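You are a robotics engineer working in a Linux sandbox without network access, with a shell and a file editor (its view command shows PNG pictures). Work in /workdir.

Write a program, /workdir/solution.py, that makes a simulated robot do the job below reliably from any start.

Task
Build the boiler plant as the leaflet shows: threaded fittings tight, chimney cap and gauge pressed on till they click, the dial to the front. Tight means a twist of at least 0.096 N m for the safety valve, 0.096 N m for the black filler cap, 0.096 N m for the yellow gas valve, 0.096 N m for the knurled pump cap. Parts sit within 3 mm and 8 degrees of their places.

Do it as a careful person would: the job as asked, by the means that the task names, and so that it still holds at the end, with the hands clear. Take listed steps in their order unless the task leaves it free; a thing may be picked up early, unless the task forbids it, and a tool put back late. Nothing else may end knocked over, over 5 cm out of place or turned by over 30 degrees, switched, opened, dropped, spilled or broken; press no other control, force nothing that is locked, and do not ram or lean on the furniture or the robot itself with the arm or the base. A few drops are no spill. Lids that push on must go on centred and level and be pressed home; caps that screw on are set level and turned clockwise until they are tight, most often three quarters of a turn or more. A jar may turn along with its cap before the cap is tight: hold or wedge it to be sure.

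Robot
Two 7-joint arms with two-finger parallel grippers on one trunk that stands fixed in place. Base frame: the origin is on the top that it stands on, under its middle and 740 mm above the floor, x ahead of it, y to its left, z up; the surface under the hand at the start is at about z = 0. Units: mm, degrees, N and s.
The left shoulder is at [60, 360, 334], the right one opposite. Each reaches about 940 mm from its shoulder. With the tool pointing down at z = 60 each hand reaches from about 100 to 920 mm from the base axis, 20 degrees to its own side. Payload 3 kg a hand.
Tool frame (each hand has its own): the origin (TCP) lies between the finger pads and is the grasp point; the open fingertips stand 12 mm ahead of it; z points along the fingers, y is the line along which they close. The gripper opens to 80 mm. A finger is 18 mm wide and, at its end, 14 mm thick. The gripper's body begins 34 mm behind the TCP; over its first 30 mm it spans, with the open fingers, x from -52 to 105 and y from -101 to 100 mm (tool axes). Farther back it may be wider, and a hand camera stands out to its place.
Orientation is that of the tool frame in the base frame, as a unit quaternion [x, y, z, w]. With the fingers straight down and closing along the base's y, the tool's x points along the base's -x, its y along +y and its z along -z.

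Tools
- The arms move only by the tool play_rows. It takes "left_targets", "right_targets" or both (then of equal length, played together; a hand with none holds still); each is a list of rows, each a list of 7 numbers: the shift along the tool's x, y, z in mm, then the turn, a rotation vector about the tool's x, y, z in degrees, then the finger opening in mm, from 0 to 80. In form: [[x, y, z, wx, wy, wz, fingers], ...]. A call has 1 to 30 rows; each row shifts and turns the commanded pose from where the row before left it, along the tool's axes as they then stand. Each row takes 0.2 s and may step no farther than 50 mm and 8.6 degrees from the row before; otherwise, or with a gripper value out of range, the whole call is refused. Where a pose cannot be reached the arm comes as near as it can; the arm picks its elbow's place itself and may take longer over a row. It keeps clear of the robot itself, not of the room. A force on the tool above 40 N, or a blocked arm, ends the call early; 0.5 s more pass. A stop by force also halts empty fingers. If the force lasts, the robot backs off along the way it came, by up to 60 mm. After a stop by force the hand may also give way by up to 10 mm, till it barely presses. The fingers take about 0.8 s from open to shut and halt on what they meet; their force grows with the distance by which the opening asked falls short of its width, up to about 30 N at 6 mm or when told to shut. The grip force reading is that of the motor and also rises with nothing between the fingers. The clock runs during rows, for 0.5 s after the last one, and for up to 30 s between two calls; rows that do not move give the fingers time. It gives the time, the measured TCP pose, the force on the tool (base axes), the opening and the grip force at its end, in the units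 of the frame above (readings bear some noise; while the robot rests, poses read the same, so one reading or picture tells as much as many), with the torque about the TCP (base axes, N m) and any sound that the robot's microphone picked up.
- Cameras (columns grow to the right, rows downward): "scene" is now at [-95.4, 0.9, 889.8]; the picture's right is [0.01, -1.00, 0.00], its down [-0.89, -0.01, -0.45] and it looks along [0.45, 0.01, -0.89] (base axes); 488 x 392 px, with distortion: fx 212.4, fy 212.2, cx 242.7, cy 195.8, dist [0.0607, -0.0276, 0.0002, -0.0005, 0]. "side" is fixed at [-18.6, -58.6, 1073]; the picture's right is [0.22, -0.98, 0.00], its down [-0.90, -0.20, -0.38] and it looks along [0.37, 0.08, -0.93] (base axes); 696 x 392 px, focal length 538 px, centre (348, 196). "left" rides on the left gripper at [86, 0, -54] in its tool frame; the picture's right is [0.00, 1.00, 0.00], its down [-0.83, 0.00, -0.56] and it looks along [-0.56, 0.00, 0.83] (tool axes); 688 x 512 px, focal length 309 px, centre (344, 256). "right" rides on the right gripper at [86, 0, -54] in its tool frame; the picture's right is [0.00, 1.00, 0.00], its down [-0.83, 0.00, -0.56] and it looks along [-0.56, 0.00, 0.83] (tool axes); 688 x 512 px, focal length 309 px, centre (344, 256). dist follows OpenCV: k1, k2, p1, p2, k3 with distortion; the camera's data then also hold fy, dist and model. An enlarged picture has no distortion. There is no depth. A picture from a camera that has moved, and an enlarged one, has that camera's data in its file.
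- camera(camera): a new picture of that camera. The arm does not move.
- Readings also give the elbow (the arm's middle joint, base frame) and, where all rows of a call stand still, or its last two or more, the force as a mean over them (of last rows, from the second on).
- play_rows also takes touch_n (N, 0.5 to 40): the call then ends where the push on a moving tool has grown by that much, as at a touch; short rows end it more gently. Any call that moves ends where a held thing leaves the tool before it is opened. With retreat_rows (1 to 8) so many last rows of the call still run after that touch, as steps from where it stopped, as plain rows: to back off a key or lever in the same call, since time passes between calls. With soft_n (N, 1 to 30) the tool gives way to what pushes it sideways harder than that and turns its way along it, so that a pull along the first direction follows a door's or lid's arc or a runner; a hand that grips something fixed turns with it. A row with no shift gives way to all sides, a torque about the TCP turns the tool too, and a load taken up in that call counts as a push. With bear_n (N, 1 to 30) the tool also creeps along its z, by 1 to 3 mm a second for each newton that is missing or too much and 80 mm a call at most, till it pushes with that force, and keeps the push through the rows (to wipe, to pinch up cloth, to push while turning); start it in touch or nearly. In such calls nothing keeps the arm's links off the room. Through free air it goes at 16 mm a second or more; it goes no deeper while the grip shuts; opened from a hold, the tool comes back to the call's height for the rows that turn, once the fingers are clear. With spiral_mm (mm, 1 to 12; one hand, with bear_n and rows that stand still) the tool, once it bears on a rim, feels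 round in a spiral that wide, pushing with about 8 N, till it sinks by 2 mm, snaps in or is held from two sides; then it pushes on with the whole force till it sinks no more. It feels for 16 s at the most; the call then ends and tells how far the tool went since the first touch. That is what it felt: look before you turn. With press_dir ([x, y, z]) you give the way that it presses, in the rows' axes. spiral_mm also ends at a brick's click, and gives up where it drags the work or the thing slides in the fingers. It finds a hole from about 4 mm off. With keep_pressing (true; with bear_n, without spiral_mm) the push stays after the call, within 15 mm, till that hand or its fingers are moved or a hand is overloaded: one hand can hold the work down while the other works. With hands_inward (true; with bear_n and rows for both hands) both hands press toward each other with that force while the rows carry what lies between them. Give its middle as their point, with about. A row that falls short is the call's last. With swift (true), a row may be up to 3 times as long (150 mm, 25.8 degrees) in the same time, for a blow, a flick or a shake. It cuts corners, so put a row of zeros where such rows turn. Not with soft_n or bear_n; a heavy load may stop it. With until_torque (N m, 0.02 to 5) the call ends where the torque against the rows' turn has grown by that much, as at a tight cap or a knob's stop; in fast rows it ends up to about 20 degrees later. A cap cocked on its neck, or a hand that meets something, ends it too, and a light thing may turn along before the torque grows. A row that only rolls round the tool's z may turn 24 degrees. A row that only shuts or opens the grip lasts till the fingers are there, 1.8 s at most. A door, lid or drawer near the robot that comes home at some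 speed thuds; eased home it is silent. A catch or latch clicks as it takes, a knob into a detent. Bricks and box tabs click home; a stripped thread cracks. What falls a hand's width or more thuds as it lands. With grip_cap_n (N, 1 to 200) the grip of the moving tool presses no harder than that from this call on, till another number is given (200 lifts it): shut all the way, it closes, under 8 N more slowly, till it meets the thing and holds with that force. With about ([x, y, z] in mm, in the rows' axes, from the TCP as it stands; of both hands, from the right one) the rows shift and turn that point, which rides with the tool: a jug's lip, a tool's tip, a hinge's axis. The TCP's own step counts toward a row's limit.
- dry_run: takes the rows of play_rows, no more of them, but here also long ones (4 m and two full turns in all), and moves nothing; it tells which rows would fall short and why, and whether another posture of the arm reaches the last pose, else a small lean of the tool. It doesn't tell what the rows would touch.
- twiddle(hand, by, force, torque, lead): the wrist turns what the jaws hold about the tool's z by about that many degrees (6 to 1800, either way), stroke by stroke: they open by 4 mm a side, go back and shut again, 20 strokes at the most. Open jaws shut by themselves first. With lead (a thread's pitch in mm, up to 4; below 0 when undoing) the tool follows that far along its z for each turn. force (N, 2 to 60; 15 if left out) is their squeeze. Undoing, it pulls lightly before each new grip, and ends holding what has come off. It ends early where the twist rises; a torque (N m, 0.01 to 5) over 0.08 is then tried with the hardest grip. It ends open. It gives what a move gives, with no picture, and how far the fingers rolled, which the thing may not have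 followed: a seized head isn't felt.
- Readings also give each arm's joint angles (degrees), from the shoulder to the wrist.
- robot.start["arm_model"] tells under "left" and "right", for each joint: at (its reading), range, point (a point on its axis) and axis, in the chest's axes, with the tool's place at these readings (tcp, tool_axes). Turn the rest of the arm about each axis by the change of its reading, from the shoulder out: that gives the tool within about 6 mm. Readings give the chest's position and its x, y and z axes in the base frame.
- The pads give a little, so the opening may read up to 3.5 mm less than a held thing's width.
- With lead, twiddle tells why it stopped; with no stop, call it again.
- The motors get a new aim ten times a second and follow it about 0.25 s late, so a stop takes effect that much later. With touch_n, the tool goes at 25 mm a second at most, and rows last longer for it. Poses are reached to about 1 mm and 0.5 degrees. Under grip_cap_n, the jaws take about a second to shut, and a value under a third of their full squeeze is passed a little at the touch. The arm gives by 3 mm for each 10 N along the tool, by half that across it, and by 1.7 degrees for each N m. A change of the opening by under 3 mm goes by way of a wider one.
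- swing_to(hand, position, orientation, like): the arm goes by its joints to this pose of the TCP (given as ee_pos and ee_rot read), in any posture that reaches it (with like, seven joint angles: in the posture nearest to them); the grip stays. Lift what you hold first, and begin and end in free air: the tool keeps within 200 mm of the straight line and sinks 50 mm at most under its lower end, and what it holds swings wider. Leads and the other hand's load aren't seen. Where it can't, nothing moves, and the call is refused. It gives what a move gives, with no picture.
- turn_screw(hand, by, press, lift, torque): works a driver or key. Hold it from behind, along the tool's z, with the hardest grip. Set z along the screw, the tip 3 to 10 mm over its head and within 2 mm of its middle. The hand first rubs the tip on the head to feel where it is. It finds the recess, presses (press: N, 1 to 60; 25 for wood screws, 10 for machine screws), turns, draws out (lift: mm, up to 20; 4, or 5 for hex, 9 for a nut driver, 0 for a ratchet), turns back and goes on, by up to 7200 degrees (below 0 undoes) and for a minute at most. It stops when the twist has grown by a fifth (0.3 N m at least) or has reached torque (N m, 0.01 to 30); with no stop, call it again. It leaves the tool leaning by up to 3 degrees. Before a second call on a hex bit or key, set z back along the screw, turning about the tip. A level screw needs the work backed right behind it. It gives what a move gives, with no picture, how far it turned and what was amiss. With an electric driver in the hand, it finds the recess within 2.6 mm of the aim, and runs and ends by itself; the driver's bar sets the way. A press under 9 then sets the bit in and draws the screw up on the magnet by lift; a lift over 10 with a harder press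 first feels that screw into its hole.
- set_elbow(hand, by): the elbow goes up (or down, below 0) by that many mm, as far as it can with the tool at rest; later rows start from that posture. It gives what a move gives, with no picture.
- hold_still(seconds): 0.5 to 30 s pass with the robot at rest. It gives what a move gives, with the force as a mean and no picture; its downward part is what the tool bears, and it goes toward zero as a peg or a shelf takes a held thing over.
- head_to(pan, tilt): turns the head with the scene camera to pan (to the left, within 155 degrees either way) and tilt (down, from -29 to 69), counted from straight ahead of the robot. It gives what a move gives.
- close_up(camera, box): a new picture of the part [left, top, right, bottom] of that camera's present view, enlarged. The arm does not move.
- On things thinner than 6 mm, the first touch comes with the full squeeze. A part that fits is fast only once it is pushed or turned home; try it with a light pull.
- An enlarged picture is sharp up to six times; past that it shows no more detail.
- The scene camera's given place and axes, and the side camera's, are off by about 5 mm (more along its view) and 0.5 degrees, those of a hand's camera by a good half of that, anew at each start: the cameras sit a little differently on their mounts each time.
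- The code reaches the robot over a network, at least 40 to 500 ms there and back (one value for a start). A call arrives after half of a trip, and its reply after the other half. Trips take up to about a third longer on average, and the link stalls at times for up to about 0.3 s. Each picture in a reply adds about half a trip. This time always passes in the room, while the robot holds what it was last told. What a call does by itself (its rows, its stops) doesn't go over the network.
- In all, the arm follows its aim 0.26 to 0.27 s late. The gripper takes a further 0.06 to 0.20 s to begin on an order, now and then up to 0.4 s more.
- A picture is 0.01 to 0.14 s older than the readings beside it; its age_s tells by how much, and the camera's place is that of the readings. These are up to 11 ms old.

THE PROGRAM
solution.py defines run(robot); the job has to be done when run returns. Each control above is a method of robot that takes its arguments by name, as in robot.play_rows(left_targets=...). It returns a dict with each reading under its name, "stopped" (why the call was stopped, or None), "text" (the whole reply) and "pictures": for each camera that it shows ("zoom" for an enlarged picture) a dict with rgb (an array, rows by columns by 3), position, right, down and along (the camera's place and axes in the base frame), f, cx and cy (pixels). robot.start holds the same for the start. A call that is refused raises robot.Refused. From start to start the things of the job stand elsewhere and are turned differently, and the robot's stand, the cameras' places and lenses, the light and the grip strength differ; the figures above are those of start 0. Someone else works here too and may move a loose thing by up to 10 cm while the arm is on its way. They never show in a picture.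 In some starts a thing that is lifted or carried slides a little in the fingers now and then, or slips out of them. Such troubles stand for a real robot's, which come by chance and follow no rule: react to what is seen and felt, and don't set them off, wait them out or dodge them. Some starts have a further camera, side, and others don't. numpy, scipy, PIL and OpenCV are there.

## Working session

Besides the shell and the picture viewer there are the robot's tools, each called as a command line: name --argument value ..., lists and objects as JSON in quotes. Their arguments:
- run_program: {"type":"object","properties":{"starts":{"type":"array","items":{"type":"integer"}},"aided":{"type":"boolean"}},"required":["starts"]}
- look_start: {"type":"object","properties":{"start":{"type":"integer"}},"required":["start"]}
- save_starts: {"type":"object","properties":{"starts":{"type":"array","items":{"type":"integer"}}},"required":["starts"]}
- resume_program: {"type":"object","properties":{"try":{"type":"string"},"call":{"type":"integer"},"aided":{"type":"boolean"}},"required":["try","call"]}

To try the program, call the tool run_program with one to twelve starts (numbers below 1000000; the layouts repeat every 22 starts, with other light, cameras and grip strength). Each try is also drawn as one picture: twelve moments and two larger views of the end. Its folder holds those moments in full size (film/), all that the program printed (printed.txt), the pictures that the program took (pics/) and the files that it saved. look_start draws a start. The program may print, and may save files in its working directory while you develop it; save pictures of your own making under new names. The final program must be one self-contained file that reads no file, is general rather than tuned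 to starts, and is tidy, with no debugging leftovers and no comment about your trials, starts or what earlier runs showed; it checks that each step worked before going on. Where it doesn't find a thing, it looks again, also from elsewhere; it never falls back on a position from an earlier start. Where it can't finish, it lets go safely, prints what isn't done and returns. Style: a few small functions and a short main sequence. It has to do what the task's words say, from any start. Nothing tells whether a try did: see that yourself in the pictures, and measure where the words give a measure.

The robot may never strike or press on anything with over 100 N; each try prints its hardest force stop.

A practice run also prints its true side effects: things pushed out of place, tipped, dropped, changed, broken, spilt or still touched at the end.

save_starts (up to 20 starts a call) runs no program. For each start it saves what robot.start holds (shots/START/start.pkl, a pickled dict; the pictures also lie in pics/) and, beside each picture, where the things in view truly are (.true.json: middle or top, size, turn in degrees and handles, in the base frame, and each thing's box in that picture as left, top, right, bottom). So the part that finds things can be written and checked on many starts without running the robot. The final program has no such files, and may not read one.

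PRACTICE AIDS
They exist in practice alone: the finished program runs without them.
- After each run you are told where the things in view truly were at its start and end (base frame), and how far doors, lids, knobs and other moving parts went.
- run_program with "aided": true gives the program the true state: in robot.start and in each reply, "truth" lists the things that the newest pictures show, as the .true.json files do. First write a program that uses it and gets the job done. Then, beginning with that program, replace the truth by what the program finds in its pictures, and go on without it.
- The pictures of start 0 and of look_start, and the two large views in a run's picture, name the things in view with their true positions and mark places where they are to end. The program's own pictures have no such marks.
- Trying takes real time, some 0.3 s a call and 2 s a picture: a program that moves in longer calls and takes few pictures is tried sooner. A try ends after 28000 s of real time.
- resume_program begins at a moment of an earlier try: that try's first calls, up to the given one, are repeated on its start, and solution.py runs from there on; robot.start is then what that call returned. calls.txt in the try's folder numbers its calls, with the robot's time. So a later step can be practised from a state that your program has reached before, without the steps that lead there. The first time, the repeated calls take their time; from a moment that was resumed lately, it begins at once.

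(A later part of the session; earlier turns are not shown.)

```bash
cd /workdir && ls -la . src dev data | head -100 && wc -l src/* dev/*
```

```text
.:
total 144
drwxr-xr-x 12 agent agent  4096 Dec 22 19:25 .
drwxr-xr-x 22 root  root   4096 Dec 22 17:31 ..
-rw-r--r--  1 agent agent    32 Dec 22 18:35 .gitignore
drwxr-xr-x  2 agent agent  4096 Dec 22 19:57 __pycache__
drwxr-xr-x  3 agent agent  4096 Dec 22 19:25 bak
-rwxr-xr-x  1 agent agent   363 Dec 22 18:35 build.sh
drwxr-xr-x  2 agent agent  4096 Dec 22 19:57 data
drwxr-xr-x  2 agent agent  4096 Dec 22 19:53 dev
drwxr-xr-x  2 agent agent  4096 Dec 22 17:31 pics
drwxr-xr-x 30 agent agent  4096 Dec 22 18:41 runs
drwxr-xr-x 22 agent agent  4096 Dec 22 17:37 shots
-rw-r--r--  1 agent agent 82183 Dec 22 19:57 solution.py
drwxr-xr-x  2 agent agent  4096 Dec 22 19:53 src
drwxr-xr-x  3 agent agent  4096 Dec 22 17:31 start0
drwxr-xr-x  2 agent agent  4096 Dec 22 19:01 tmp

data:
total 5240
drwxr-xr-x  2 agent agent    4096 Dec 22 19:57 .
drwxr-xr-x 12 agent agent    4096 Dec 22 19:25 ..
-rw-r--r--  1 agent agent 2731234 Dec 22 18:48 col_true0.npy
-rw-r--r--  1 agent agent 2337330 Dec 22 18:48 col_true8.npy
-rw-r--r--  1 agent agent    4575 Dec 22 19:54 found0.pkl
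-rw-r--r--  1 agent agent    4575 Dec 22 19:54 found1.pkl
-rw-r--r--  1 agent agent    4575 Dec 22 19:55 found10.pkl
-rw-r--r--  1 agent agent    4575 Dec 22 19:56 found15.pkl
-rw-r--r--  1 agent agent    4575 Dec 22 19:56 found18.pkl
-rw-r--r--  1 agent agent    4575 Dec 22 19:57 found19.pkl
-rw-r--r--  1 agent agent    4575 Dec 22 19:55 found2.pkl
-rw-r--r--  1 agent agent    4575 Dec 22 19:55 found3.pkl
-rw-r--r--  1 agent agent    4575 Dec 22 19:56 found4.pkl
-rw-r--r--  1 agent agent    4575 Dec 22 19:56 found5.pkl
-rw-r--r--  1 agent agent    4575 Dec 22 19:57 found6.pkl
-rw-r--r--  1 agent agent    4575 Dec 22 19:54 found7.pkl
-rw-r--r--  1 agent agent    4575 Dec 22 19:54 found8.pkl
-rw-r--r--  1 agent agent    4575 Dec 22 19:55 found9.pkl
-rw-r--r--  1 agent agent    4830 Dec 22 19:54 state0.pkl
-rw-r--r--  1 agent agent    4830 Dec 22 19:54 state1.pkl
-rw-r--r--  1 agent agent    4830 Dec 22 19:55 state10.pkl
-rw-r--r--  1 agent agent    4830 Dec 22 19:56 state15.pkl
-rw-r--r--  1 agent agent    4830 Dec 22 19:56 state18.pkl
-rw-r--r--  1 agent agent    4830 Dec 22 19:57 state19.pkl
-rw-r--r--  1 agent agent    4830 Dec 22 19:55 state2.pkl
-rw-r--r--  1 agent agent    4830 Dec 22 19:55 state3.pkl
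-rw-r--r--  1 agent agent    4830 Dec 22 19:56 state4.pkl
-rw-r--r--  1 agent agent    4830 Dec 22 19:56 state5.pkl
-rw-r--r--  1 agent agent    4830 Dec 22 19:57 state6.pkl
-rw-r--r--  1 agent agent    4830 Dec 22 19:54 state7.pkl
-rw-r--r--  1 agent agent    4830 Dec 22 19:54 state8.pkl
-rw-r--r--  1 agent agent    4830 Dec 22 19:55 state9.pkl
-rw-r--r--  1 agent agent    3371 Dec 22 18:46 true0.pkl
-rw-r--r--  1 agent agent    3377 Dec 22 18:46 true1.pkl
-rw-r--r--  1 agent agent    3370 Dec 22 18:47 true10.pkl
-rw-r--r--  1 agent agent    3021 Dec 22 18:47 true15.pkl
-rw-r--r--  1 agent agent    3544 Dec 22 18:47 true18.pkl
-rw-r--r--  1 agent agent    3542 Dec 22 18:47 true19.pkl
-rw-r--r--  1 agent agent    3717 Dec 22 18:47 true2.pkl
-rw-r--r--  1 agent agent    3202 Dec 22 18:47 true3.pkl
-rw-r--r--  1 agent agent    3550 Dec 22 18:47 true4.pkl
-rw-r--r--  1 agent agent    3372 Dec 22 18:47 true5.pkl
-rw-r--r--  1 agent agent    2691 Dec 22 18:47 true6.pkl
-rw-r--r--  1 agent agent    3193 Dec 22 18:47 true7.pkl
-rw-r--r--  1 agent agent    3024 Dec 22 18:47 true8.pkl
-rw-r--r--  1 agent agent    3202 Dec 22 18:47 true9.pkl

dev:
total 120
drwxr-xr-x  2 agent agent 4096 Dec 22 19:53 .
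drwxr-xr-x 12 agent agent 4096 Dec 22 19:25 ..
-rw-r--r--  1 agent agent 3707 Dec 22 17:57 ba.py
-rw-r--r--  1 agent agent 2473 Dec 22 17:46 base.py
-rw-r--r--  1 agent agent 2676 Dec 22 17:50 calib0.py
-rw-r--r--  1 agent agent 3308 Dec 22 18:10 d1.py
-rw-r--r--  1 agent agent  773 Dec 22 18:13 d2.py
-rw-r--r--  1 agent agent 1541 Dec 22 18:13 d3.py
-rw-r--r--  1 agent agent 2079 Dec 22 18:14 d4.py
-rw-r--r--  1 agent agent  922 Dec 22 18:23 d5.py
-rw-r--r--  1 agent agent 3554 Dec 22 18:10 dims.py
-rw-r--r--  1 agent agent 1887 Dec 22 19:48 g1.py
-rw-r--r--  1 agent agent  684 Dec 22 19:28 g2.py
-rw-r--r--  1 agent agent 1236 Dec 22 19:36 g3.py
-rw-r--r--  1 agent agent 1508 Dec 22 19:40 g4.py
-rw-r--r--  1 agent agent  229 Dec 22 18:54 gm.py
-rw-r--r--  1 agent agent 2299 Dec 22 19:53 hooks.py
-rw-r--r--  1 agent agent 1775 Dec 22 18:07 kit0.py
-rw-r--r--  1 agent agent 3180 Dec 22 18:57 lib.py
-rw-r--r--  1 agent agent  628 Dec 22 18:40 m_survey.py
-rw-r--r--  1 agent agent 1218 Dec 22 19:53 m_t1.py
-rw-r--r--  1 agent agent  533 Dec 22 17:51 mont.py
-rw-r--r--  1 agent agent 1335 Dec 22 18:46 p1.py
-rw-r--r--  1 agent agent 1229 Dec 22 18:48 p2.py
-rw-r--r--  1 agent agent 2431 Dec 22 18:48 p3.py
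-rw-r--r--  1 agent agent 1747 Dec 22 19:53 p4.py
-rw-r--r--  1 agent agent  431 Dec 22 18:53 p5.py
-rw-r--r--  1 agent agent  630 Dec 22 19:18 p6.py
-rw-r--r--  1 agent agent  199 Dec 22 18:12 v1.py
-rw-r--r--  1 agent agent  546 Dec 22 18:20 v2.py
    85 src/00_head.py
   155 src/10_shapes.py
   166 src/20_kit.py
    78 src/25_room.py
   166 src/40_arm.py
    98 src/45_view.py
   114 src/50_edges.py
   293 src/55_colours.py
   184 src/60_grasp.py
   109 src/70_skills.py
    54 dev/ba.py
    47 dev/base.py
    47 dev/calib0.py
    28 dev/d1.py
    10 dev/d2.py
    20 dev/d3.py
    21 dev/d4.py
    15 dev/d5.py
    47 dev/dims.py
    34 dev/g1.py
    14 dev/g2.py
    17 dev/g3.py
    19 dev/g4.py
     3 dev/gm.py
    57 dev/hooks.py
    32 dev/kit0.py
    54 dev/lib.py
    13 dev/m_survey.py
    29 dev/m_t1.py
     9 dev/mont.py
    19 dev/p1.py
    18 dev/p2.py
    40 dev/p3.py
    23 dev/p4.py
     7 dev/p5.py
    11 dev/p6.py
     3 dev/v1.py
    10 dev/v2.py
  2149 total
```

```bash
cd /workdir && cat src/00_head.py src/10_shapes.py src/20_kit.py
```

```text
"""Builds the boiler plant of the leaflet with two arms and their hand cameras."""
import itertools
from collections import namedtuple
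from functools import cached_property, lru_cache

import cv2
import numpy as np
from scipy.linalg import block_diag
from scipy.spatial.transform import Rotation

cv2.setNumThreads(1)


# ---------------------------------------------------------------- poses (4 x 4 matrices, mm, degrees)

UP = np.array([0.0, 0.0, 1.0])


def unit(v):
    return v / (np.linalg.norm(v, axis=-1, keepdims=True) + 1e-12)


def frame(at=(0, 0, 0), rot=np.eye(3)):
    """The pose, or stack of poses, with this origin and rotation."""
    at, rot = np.asarray(at, float), np.asarray(rot, float)
    T = np.zeros(np.broadcast_shapes(at.shape[:-1], rot.shape[:-2]) + (4, 4))
    T[..., :3, :3], T[..., :3, 3], T[..., 3, 3] = rot, at, 1
    return T


def shift(x=0.0, y=0.0, z=0.0):
    return frame((x, y, z))


def spin(vector):
    """The pose, or stack of poses, turned by a rotation vector."""
    return frame(rot=Rotation.from_rotvec(np.array(vector, float), degrees=True).as_matrix())


def turn(axis, angle):
    return spin(np.multiply.outer(np.asarray(angle, float), np.eye(3)["xyz".index(axis)]))


def inv(T):
    back = np.swapaxes(T[..., :3, :3], -1, -2)
    return frame(-(back @ T[..., :3, 3:])[..., 0], back)


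def carry(T, points):
    """Points given in the frame (or stack of frames) T, in the frame that T is given in."""
    return np.asarray(points) @ np.swapaxes(T[..., :3, :3], -1, -2) + T[..., None, :3, 3]


def rotvec(T):
    return Rotation.from_matrix(T[..., :3, :3]).as_rotvec(degrees=True)


def angle(u, v):
    return np.degrees(np.arccos(np.clip((unit(u) * unit(v)).sum(-1), -1, 1)))


def nudge(T, step, about):
    """T shifted by step[:3] and turned by the rotation vector step[3:] about a point."""
    step = np.asarray(step, float)
    return frame(about + step[..., :3]) @ spin(step[..., 3:]) @ frame(-np.asarray(about)) @ T


def blend(A, B, share):
    """The poses these shares of the way from A to B."""
    share = np.asarray(share, float)[..., None]
    turned = A[..., :3, :3] @ spin(share * rotvec(inv(A) @ B))[..., :3, :3]
    return frame(A[..., :3, 3] + share * (B - A)[..., :3, 3], turned)


def apart(A, B):
    """The distance and the angle between two poses."""
    return np.linalg.norm((A - B)[..., :3, 3], axis=-1), np.linalg.norm(rotvec(inv(A) @ B), axis=-1)


def repeated(counts):
    """Each index as often as its count says, and the number of each repeat."""
    index = np.repeat(np.arange(len(counts)), counts)
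    return index, np.arange(len(index)) - (np.cumsum(counts) - counts)[index]


# ---------------------------------------------------------------- shapes

MATERIALS = "green enamel wood brass copper lagging black steel red blue yellow white paper".split()
GREEN, ENAMEL, WOOD, BRASS, COPPER, LAGGING, BLACK, STEEL, RED, BLUE, YELLOW, WHITE, PAPER = range(len(MATERIALS))
HERE, QUARTER = np.eye(4), turn("z", 90)


def lathe(material, profile, pose=HERE, sides=24):
    """A turned body; the profile lists radius, height, radius, height ... from the bottom up, outside first."""
    r, z = np.reshape(profile, (-1, 2, 1)).astype(float).transpose(1, 0, 2)
    a = (np.arange(sides) + 0.5) * 2 * np.pi / sides
    r = r * (1 / np.cos(np.pi / sides) if sides <= 6 else 1 + 3.3 / sides ** 2)
    return material, carry(pose, np.stack([r * np.cos(a), r * np.sin(a), z + 0 * a], -1))


def rod(material, radius, low, high, pose=HERE, sides=24, bevel=0.0):
    return lathe(material, [0, low, radius - bevel, low, radius, low + bevel, radius, high - bevel,
                            radius - bevel, high, 0, high] if bevel else
                 [0, low, radius, low, radius, high, 0, high], pose, sides)


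def socket(material, radius, low, high, hole, pose=HERE):
    return lathe(material, [0, low, radius, low, radius, high, hole + 1.2, high, hole, high - 1.2,
                            hole, high - 9, 0, high - 9], pose)


def fence(material, half_x, half_y, profile, pose=HERE):
    """A profile of outward offsets and heights, swept round a rectangle."""
    out, z = np.reshape(profile, (-1, 2, 1)).astype(float).transpose(1, 0, 2)
    sx, sy = np.array([[1, -1, -1, 1], [1, 1, -1, -1]])
    return material, carry(pose, np.stack([sx * (half_x + out), sy * (half_y + out), z + 0 * sx], -1))


def block(material, half_x, half_y, low, high, pose=HERE):
    inward = -min(half_x, half_y)
    return fence(material, half_x, half_y, [inward, low, 0, low, 0, high, inward, high], pose)


def sweep(material, radius, poses):
    """A round tube through poses whose z runs along it."""
    return material, np.concatenate([lathe(material, [radius, 0], T, 12)[1] for T in poses])


def hidden(points, eye, quads):
    """Which points lie behind one of the quads, seen from eye."""
    q, p = (quads - eye).astype("f4"), (points - eye).astype("f4")
    normal = unit(np.cross(q[:, 2] - q[:, 0], q[:, 3] - q[:, 1]))
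    level = (normal * q[:, 0]).sum(1)
    q, normal, level = q[level < 0], normal[level < 0], level[level < 0]
    covered = (p - 0.8 * unit(p)) @ normal.T < level - 0.05
    for k in range(4):
        covered &= p @ np.cross(q[:, k], q[:, k - 1] - q[:, k]).T >= 0
    return covered.any(1)


def spread(count):
    """Directions spread evenly over the sphere."""
    z = 1 - (2 * np.arange(count) + 1) / count
    a = np.arange(count) * np.pi * (3 - 5 ** 0.5)
    return np.column_stack([np.sqrt(1 - z * z) * np.cos(a), np.sqrt(1 - z * z) * np.sin(a), z])


SIGHTS = spread(80)


class Shape:
    """A rigid body made of quad grids: its faces, points along its edges and points on its skin."""

    def __init__(self, *pieces):
        quads, materials, edges = [], [], []
        for material, v in pieces:
            w = np.roll(v, -1, 1)
            q = np.stack([v[:-1], w[:-1], w[1:], v[1:]], 2)
            n = unit(np.cross(q[:, :, 2] - q[:, :, 0], q[:, :, 3] - q[:, :, 1]))
            quads.append(q.reshape(-1, 4, 3))
            materials.append(np.full(len(quads[-1]), material))
            for edge in ([v[1:-1], w[1:-1], n[:-1], n[1:]], [v[:-1], v[1:], np.roll(n, 1, 1), n]):
                edges.append(np.stack(edge, 2).reshape(-1, 4, 3))
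        self.quads, self.materials, self.edges = map(np.concatenate, (quads, materials, edges))
        self.corners = np.unique(self.quads.reshape(-1, 3).round(2), axis=0)
        self.middle = (self.corners.min(0) + self.corners.max(0)) / 2
        self.radius = np.linalg.norm(self.corners - self.middle, axis=1).max()

    def on_quads(self, index, u, v):
        a, b, c, d = self.quads[index].transpose(1, 0, 2)
        u, v = u[:, None], v[:, None]
        return (a + (b - a) * u) * (1 - v) + (d + (c - d) * u) * v

    def skin(self, spacing):
        """Points all over the faces, at most this far apart."""
        sides = np.linalg.norm(self.quads - np.roll(self.quads, -1, 1), axis=2)
        nu, nv = np.ceil(np.maximum(sides[:, :2], sides[:, 2:]).T / spacing + 1e-6).astype(int)
        index, k = repeated((nu + 1) * (nv + 1))
        points = self.on_quads(index, k % (nu + 1)[index] / nu[index], k // (nu + 1)[index] / nv[index])
        cell = np.round(points / (0.6 * spacing)) @ [1e8, 1e4, 1]
        return points[np.unique(cell, return_index=True)[1]].astype("f4")

    def underside(self, spacing):
        """The part of the skin that lies open toward the shape's z, the way that a hand comes down."""
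        points = self.skin(spacing)
        eyes = 900 * np.array([(2, 0, 1), (-2, 0, 1), (0, 2, 1), (0, -2, 1)])
        return points[~np.all([hidden(points, eye, self.quads) for eye in eyes], axis=0)]

    @cached_property
    def cloud(self):
        return self.skin(1.0 if self.radius < 100 else 1.9)

    @cached_property
    def dabs(self):
        """Coloured points on the skin, their materials, and the area that each shows toward each of SIGHTS."""
        normal = np.cross(self.quads[:, 2] - self.quads[:, 0], self.quads[:, 3] - self.quads[:, 1]) / 2
        area = np.cumsum(np.linalg.norm(normal, axis=1) * (self.materials != GREEN))
        k = np.arange(260 if self.radius < 150 else 900) + 0.5
        index = np.searchsorted(area, k / len(k) * area[-1])
        points = self.on_quads(index, k * 0.7549 % 1, k * 0.5698 % 1)
        shown = np.maximum(SIGHTS @ unit(normal[index]).T, 0) * area[-1] / len(k)
        for row, sight in zip(shown, SIGHTS):
            row[row > 0] *= ~hidden(points[row > 0], self.middle + 2000 * sight, self.quads)
        keep = shown.any(0)
        return points[keep].astype("f4"), self.materials[index[keep]], shown[:, keep].astype("f4")

    @cached_property
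    def area(self):
        return self.dabs[2].sum(1).mean()

    @cached_property
    def shares(self):
        """How much each material stands out, beside the one that stands out most; rare colours count more."""
        shares = np.bincount(self.dabs[1], self.dabs[2][SIGHTS[:, 2] > 0].sum(0), len(MATERIALS))
        shares[[STEEL, BLUE, YELLOW, WHITE]] *= [0.25, 3, 3, 3]
        return shares / shares.max()

    @cached_property
    def heart(self):
        """The middle of the material that stands out most."""
        return self.dabs[0][self.dabs[1] == self.shares.argmax()].mean(0)

    @cached_property
    def edge_points(self):
        """Points along the edges, the edges' directions, and the normals of the faces on either side."""
        a, b, n1, n2 = self.edges.transpose(1, 0, 2)
        length = np.linalg.norm(b - a, axis=1)
        count = np.ceil(length / (1 + self.radius / 30)).astype(int) * (length > 0.1) * (angle(n1, n2) > 1)
        index, k = repeated(count)
        return a[index] + (b - a)[index] * ((k + 0.5) / count[index])[:, None], (b - a)[index], n1[index], n2[index]

    def outline(self, eye):
        """Points on the creases and contours that face eye, the directions across them, and which are contours."""
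        points, along, n1, n2 = self.edge_points
        ray = unit(points - eye)
        front1, front2 = (n1 * ray).sum(1) < 0, (n2 * ray).sum(1) < 0
        crease, contour = angle(n1, n2) > 33, front1 != front2
        across = unit(np.cross(np.where(crease[:, None], along, np.cross(ray, n1 + n2)), ray))
        keep = contour | crease & front1
        return points[keep], across[keep], contour[keep]


# ---------------------------------------------------------------- the kit

class Thing:
    """Something on the table. Its pose is None until it has been found."""

    def __init__(self, name, *pieces, turns=1):
        self.name, self.shape, self.pose = name, Shape(*pieces), None
        self.twins = turn("z", np.arange(turns) * 360 / turns)

    @property
    def middle(self):
        return carry(self.pose, [self.shape.middle])[0]


class Part(Thing):
    """A part of the plant.

    grips: the pairs of faces that the pads can hold. holder: where its holder on the board has it.
    seat: the one or two things that it stands on, each with the point there that it comes to.
    depth: how far it goes in or over. finish: "screw" or "click".
    """

    def __init__(self, name, *pieces, grips, seat, depth, finish=None, holder=None, turns=24):
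        super().__init__(name, *pieces, turns=turns)
        self.grips, self.seat, self.depth, self.finish = grips, seat, depth, finish
        self.holder, self.built, self.round = holder, False, turns > 2

    @property
    def place(self):
        points = np.array([carry(host.pose, [point])[0] for host, point in self.seat])
        x, y, _ = points[1] - points[0] if len(points) > 1 else PLATE.pose[:3, 0]
        return frame(points.mean(0)) @ turn("z", np.degrees(np.arctan2(y, x)))


def faces(width, low, high, half_breadth=0, turned=HERE, x=0):
    """Pairs of faces to grip: the frame midway (y runs across them), the width, half the height and breadth."""
    return [(shift(x, 0, (low + high) / 2) @ T, width, (high - low) / 2, half_breadth) for T in turned.reshape(-1, 4, 4)]


def stud(material, radius, high):
    return lathe(material, [0, 0, radius - 1, 0, radius, 1, radius, high, 0, high], sides=16)


def nut(across, low, high, pose=HERE):
    return rod(BRASS, across / 2, low, high, pose, 6, 0.8)


def saddle(name, x):
    return Part(name, block(BLACK, 9.85, 29.75, 0, 34), lathe(STEEL, [3, 34, 3, 44.3, 1.5, 46, 0, 46], sides=16),
                grips=faces(19.7, 1, 33, 16, QUARTER) + faces(59.5, 1, 33, 9), seat=[(PLATE, (x, 45, 8))], depth=6, turns=2)


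def pipe(name, colour, half, seat, holder):
    pieces = [rod(colour, 5.95, 9.7 - half, half - 9.7, shift(z=36) @ turn("y", 90))]
    for side in (HERE, turn("z", 180)):
        leg = side @ shift(half)
        bend = [leg @ shift(-8.9, 0, 27.1) @ turn("y", -a) @ shift(8.9) for a in (0, 22.5, 45, 67.5, 90)]
        pieces += [lathe(BRASS, [0, 0, 1.75, 0, 2.85, 1, 2.85, 8], leg, 16), nut(11.4, 7.65, 16, leg),
                   sweep(COPPER, 2.46, [leg @ shift(z=15)] + bend + [bend[-1] @ shift(z=2)])]
    grips = faces(11.9, 36, 36, half - 10, turn("x", np.add.outer([0, 90], range(-26, 27, 13)).ravel())) + faces(11.4, 8, 15.5, 3, QUARTER, half)
    return Part(name, *pieces, grips=grips + faces(2 * half + 4.9, 17, 28, 0, QUARTER), seat=seat, depth=8,
                holder=holder @ QUARTER, turns=2)


def boiler_pieces():
    along = shift(z=28.4) @ turn("y", 90)
    pieces = [rod(LAGGING, 28.45, -81.7, 81.7, along, 36), socket(COPPER, 6.3, 0.8, 13.6, 3.5, shift(-19, -39.1)),
              rod(COPPER, 3.5, 15, 35, shift(-19, 0, 7.7) @ turn("x", 90), 12)]
    pieces += [lathe(BRASS, [28.4, x - 2.5, 28.75, x - 2.5, 28.75, x + 2.5, 28.4, x + 2.5], along, 36)
               for x in (-79.1, -46, 28, 79.1)]
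    for end in (HERE, turn("z", 180)):
        pieces += [lathe(COPPER, [28, 81.7, 28, 88, 26, 90, 0, 90], end @ along, 36),
                   block(BRASS, 8, 19.85, 0, 4, end @ shift(88.2)), block(BRASS, 4.2, 14, 4, 11.4, end @ shift(88.2)),
                   lathe(BRASS, [3.35, 0, 9.5, 0, 9.5, 4.2, 3.35, 4.2, 3.35, 0], end @ shift(102))]
    for x, r in ((-68, 9), (9, 10)):
        pieces += [lathe(BRASS, [14, 52, 14, 58.9, r, 58.9], shift(x)),
                   lathe(COPPER, [r, 58.9, r, 70.1, r - 2.3, 72.4, 0, 72.4], shift(x))]
    return pieces + [socket(COPPER, 7.8, 55, 65.7, hole, shift(x)) for x, hole in ((-28, 4.3), (45, 4.3), (76, 3.85))]


RIM = [3.67, 8, 3.67, 13.7, 1.4, 13.7, 0, 12.3, 0, 8]
POCKETS = [(-102, 45, 10.45, 30.45), (102, 45, 10.45, 30.45), (0, 45, 66.45, 17.45), (-90, -54.1, 25.45, 25.45),
           (25, -58, 52.45, 12.45)]
RINGS = [(-125, 85, 4.2), (-125, 25, 4.2), (-55, 85, 3.8), (-55, 25, 4.2), (-55, -35, 3.9), (31, -92, 5.2),
         (35, 91.5, 3.2), (35, 38.5, 3.2), (115, 87, 3.2), (115, 23, 3.2), (115, -33, 3.2), (115, -77, 3.2)]
PAGE = shift(0, -75, 5.5) @ turn("x", 60) @ shift(y=150)

PLATE = Thing("bedplate", block(ENAMEL, 139.4, 89.3, 0, 7.6), block(BRASS, 35, 6, 7.9, 8.1, shift(65, -14)),
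              *[fence(STEEL, a, b, RIM, shift(x, y)) for x, y, a, b in POCKETS],
              lathe(STEEL, np.add(RIM, [22.4, 0] * 5), shift(113.2, -58), 48))
BOARD = Thing("plain board", block(WOOD, 164.6, 119.55, 0, 10))
RACK = Thing("board with holders", block(WOOD, 164.6, 119.55, 0, 10),
             *[lathe(WOOD, [r + 5.7, 10, r + 5.7, 18.2, r, 18.2, r, 10], shift(x, y), 16) for x, y, r in RINGS])
LEAFLET = Thing("leaflet", fence(PAPER, 211, 150, [0, -1, 0, 0, -150, 0], PAGE), block(GREEN, 211, 150, -4, -1, PAGE),
                block(GREEN, 211, 78, 0, 4))

LEFT_SADDLE, RIGHT_SADDLE = saddle("left saddle", -102), saddle("right saddle", 102)
BURNER = Part("burner", fence(BRASS, 65.5, 16.8, [-16.8, 0, 0, 0, 0, 19.7, -4, 19.7]),
              block(WHITE, 61.1, 13.2, 19.7, 19.9), socket(BRASS, 6.3, 7, 47.6, 3.5, shift(-56, -46.1)),
              rod(BRASS, 3.9, 16, 41, shift(-56, 0, 11.8) @ turn("x", 90), 12),
              grips=faces(33.6, 1, 19, 25), seat=[(PLATE, (0, 45, 8))], depth=6, turns=1)
BOILER = Part("boiler", *boiler_pieces(), grips=faces(56.9, 28.4, 28.4, 20),
              seat=[(LEFT_SADDLE, (0, 0, 34)), (RIGHT_SADDLE, (0, 0, 34))], depth=12, turns=1)
FILLER = Part("filler cap", stud(STEEL, 3.9, 6.9),
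              lathe(BLACK, [0, 6.9, 8.6, 6.9, 9.65, 7.9, 9.65, 18.8, 8.35, 20.2, 0, 20.2]),
              grips=faces(19.3, 8, 18.8), seat=[(BOILER, (45, 0, 58.8))], depth=7, finish="screw",
              holder=shift(-125, 25, 11.3))
SAFETY = Part("safety valve", stud(BRASS, 4, 6.7), nut(16, 6.7, 17.2), rod(STEEL, 1.25, 37, 43, sides=12),
              lathe(BRASS, [6, 17.2, 6, 33.2, 6.9, 33.2, 6.9, 37.1, 0, 37.1]),
              grips=faces(13.8, 27, 37), seat=[(BOILER, (-28, 0, 59))], depth=7, finish="screw",
              holder=shift(-125, 85, 11.5))
DIAL = shift(z=41.2) @ turn("x", 90)
GAUGE = Part("gauge", stud(BRASS, 3.5, 8), nut(14.4, 8, 16.3), lathe(BRASS, [4, 16.3, 4, 25.5], sides=16),
             lathe(BRASS, [0, -7, 15, -7, 16.4, -5.6, 16.4, 4, 16.9, 4, 16.9, 6.4, 15, 6.4], DIAL, 32),
             lathe(WHITE, [15, 6.4, 0, 6.4], DIAL, 32),
             grips=faces(13.4, 31, 52, 10) + faces(33.4, 41.2, 41.2, 6, turn("y", range(-50, 51, 25)) @ QUARTER), seat=[(BOILER, (76, 0, 57.7))],
             depth=8, finish="click", holder=shift(-55, 85, 10.2), turns=1)
CHIMNEY = Part("chimney", lathe(BLACK, [9.3, 0, 11.9, 0, 11.9, 52.1, 10.5, 52.1, 10.5, 59, 9.5, 60, 8.5, 60, 9.3, 0]),
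               grips=faces(23.8, 26, 52), seat=[(BOILER, (-68, 0, 58.9))], depth=13.5)
DOME = Part("dome", lathe(BRASS, [0, 14, 10.4, 14, 10.4, 0, 15, 0] + [
    v for a in np.radians(range(0, 91, 15)) for v in (15 * np.cos(a), 18.3 + 11.8 * np.sin(a))]),
    grips=faces(30, 1, 19), seat=[(BOILER, (9, 0, 58.9))], depth=13.5)
CHIMNEY_CAP = Part("chimney cap", lathe(COPPER, [11, 0, 13.4, 0, 13.4, 9.25, 15.3, 12.2, 15.3, 13.2, 12, 14.15,
                                                 11, 14.15, 11, 0]),
                   grips=faces(30.6, 9, 14), seat=[(CHIMNEY, (0, 0, 52.1))], depth=8, finish="click")
WATER = Part("water tank", lathe(BLUE, [0, 0, 22, 0, 22, 35, 20, 37.6, 6, 40], sides=36),
             socket(BRASS, 6.3, 39, 47.6, 3.5), grips=faces(44, 12, 35), seat=[(PLATE, (113.2, -58, 8))], depth=6)
PUMP = Part("pump", block(COPPER, 51.8, 11.8, 0, 19), socket(COPPER, 7.2, 19, 28.7, 4, shift(-8)),
            socket(COPPER, 8.4, 19, 41.5, 5.35, shift(21)),
            *[socket(COPPER, 6.3, 19, 47.6, 3.45, shift(x)) for x in (-44, 44)],
            grips=faces(23.6, 1, 18.5, 25) + faces(37.7, 25, 41.5, 0, QUARTER, 31.45),
            seat=[(PLATE, (25, -58, 8))], depth=6, turns=1)
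GAS = Part("gas tank", block(RED, 24.8, 24.8, 0, 6), lathe(RED, [23, 6, 23, 43.3, 20, 48.5, 7, 53], sides=36),
           socket(BRASS, 7.85, 51, 60.5, 4.3), socket(BRASS, 6.3, 29.7, 47.6, 3.5, shift(34)),
           rod(BRASS, 3.1, 22, 29, shift(z=33.2) @ turn("y", 90), 12),
           grips=faces(46, 8, 43, 0, turn("z", range(-60, 61, 15))), seat=[(PLATE, (-90, -54.1, 8))],
           depth=6, turns=1)
WING = Part("wing valve", stud(STEEL, 3.55, 7.4), rod(STEEL, 6.1, 7.4, 19, bevel=1.05), grips=faces(12.2, 8.5, 18) + faces(7.1, 1, 7),
            seat=[(PUMP, (-8, 0, 21.3))], depth=7.5, holder=shift(-55, -35, 10.8))
PUMP_CAP = Part("pump cap", lathe(BRASS, [0, 22, 7.6, 22, 7.6, 0, 11.4, 0, 11.4, 12.3, 11.7, 12.3, 11.7, 23.5,
                                          10.5, 25.2, 0, 25.2]),
                grips=faces(23.4, 8, 23.5), seat=[(PUMP, (-8, 0, 19))], depth=21.5, finish="screw")
GAS_VALVE = Part("gas valve", stud(BRASS, 4, 6.6), nut(13, 6.6, 14.1), lathe(STEEL, [3.4, 14.1, 3.4, 21.1], sides=16),
                 lathe(YELLOW, [0, 21.1, 10.6, 21.1, 11.7, 22.1, 11.7, 29.4, 10.35, 30.7, 0, 30.7]),
                 grips=faces(23.4, 22, 29.4), seat=[(GAS, (0, 0, 53.9))], depth=7, finish="screw",
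                 holder=shift(-55, 25, 11.6))
RAM = Part("pump ram", stud(STEEL, 5, 30.2), lathe(BLACK, [5, 30.2, 8, 33.2, 8, 43.3, 6.5, 46.3, 0, 46.3]),
           grips=faces(16, 33.2, 43.3), seat=[(PUMP, (21, 0, 19))], depth=22.5, holder=shift(31, -92, 10))
GAS_PIPE = pipe("yellow pipe", YELLOW, 26.5, [(GAS, (34, 0, 40)), (BURNER, (-56, -46.1, 40))], shift(35, 65, 10.6))
FEED_PIPE = pipe("white pipe", WHITE, 32, [(PUMP, (-44, 0, 40)), (BOILER, (-19, -39.1, 6))], shift(115, 55, 10.6))
WATER_PIPE = pipe("blue pipe", BLUE, 22, [(PUMP, (44, 0, 40)), (WATER, (0, 0, 40))], shift(115, -55, 10.6))

FURNITURE = [BOARD, RACK, LEAFLET, PLATE]
PARTS = [LEFT_SADDLE, RIGHT_SADDLE, BURNER, BOILER, FILLER, SAFETY, CHIMNEY, DOME, GAUGE, CHIMNEY_CAP, PUMP, WATER,
         GAS, WING, PUMP_CAP, GAS_VALVE, RAM, GAS_PIPE, FEED_PIPE, WATER_PIPE]


def standing():
    """The things whose places on the table are known."""
    return [thing for thing in FURNITURE + PARTS if thing.pose is not None]


def loose():
    return [part for part in PARTS if part.pose is not None and not part.built]
```

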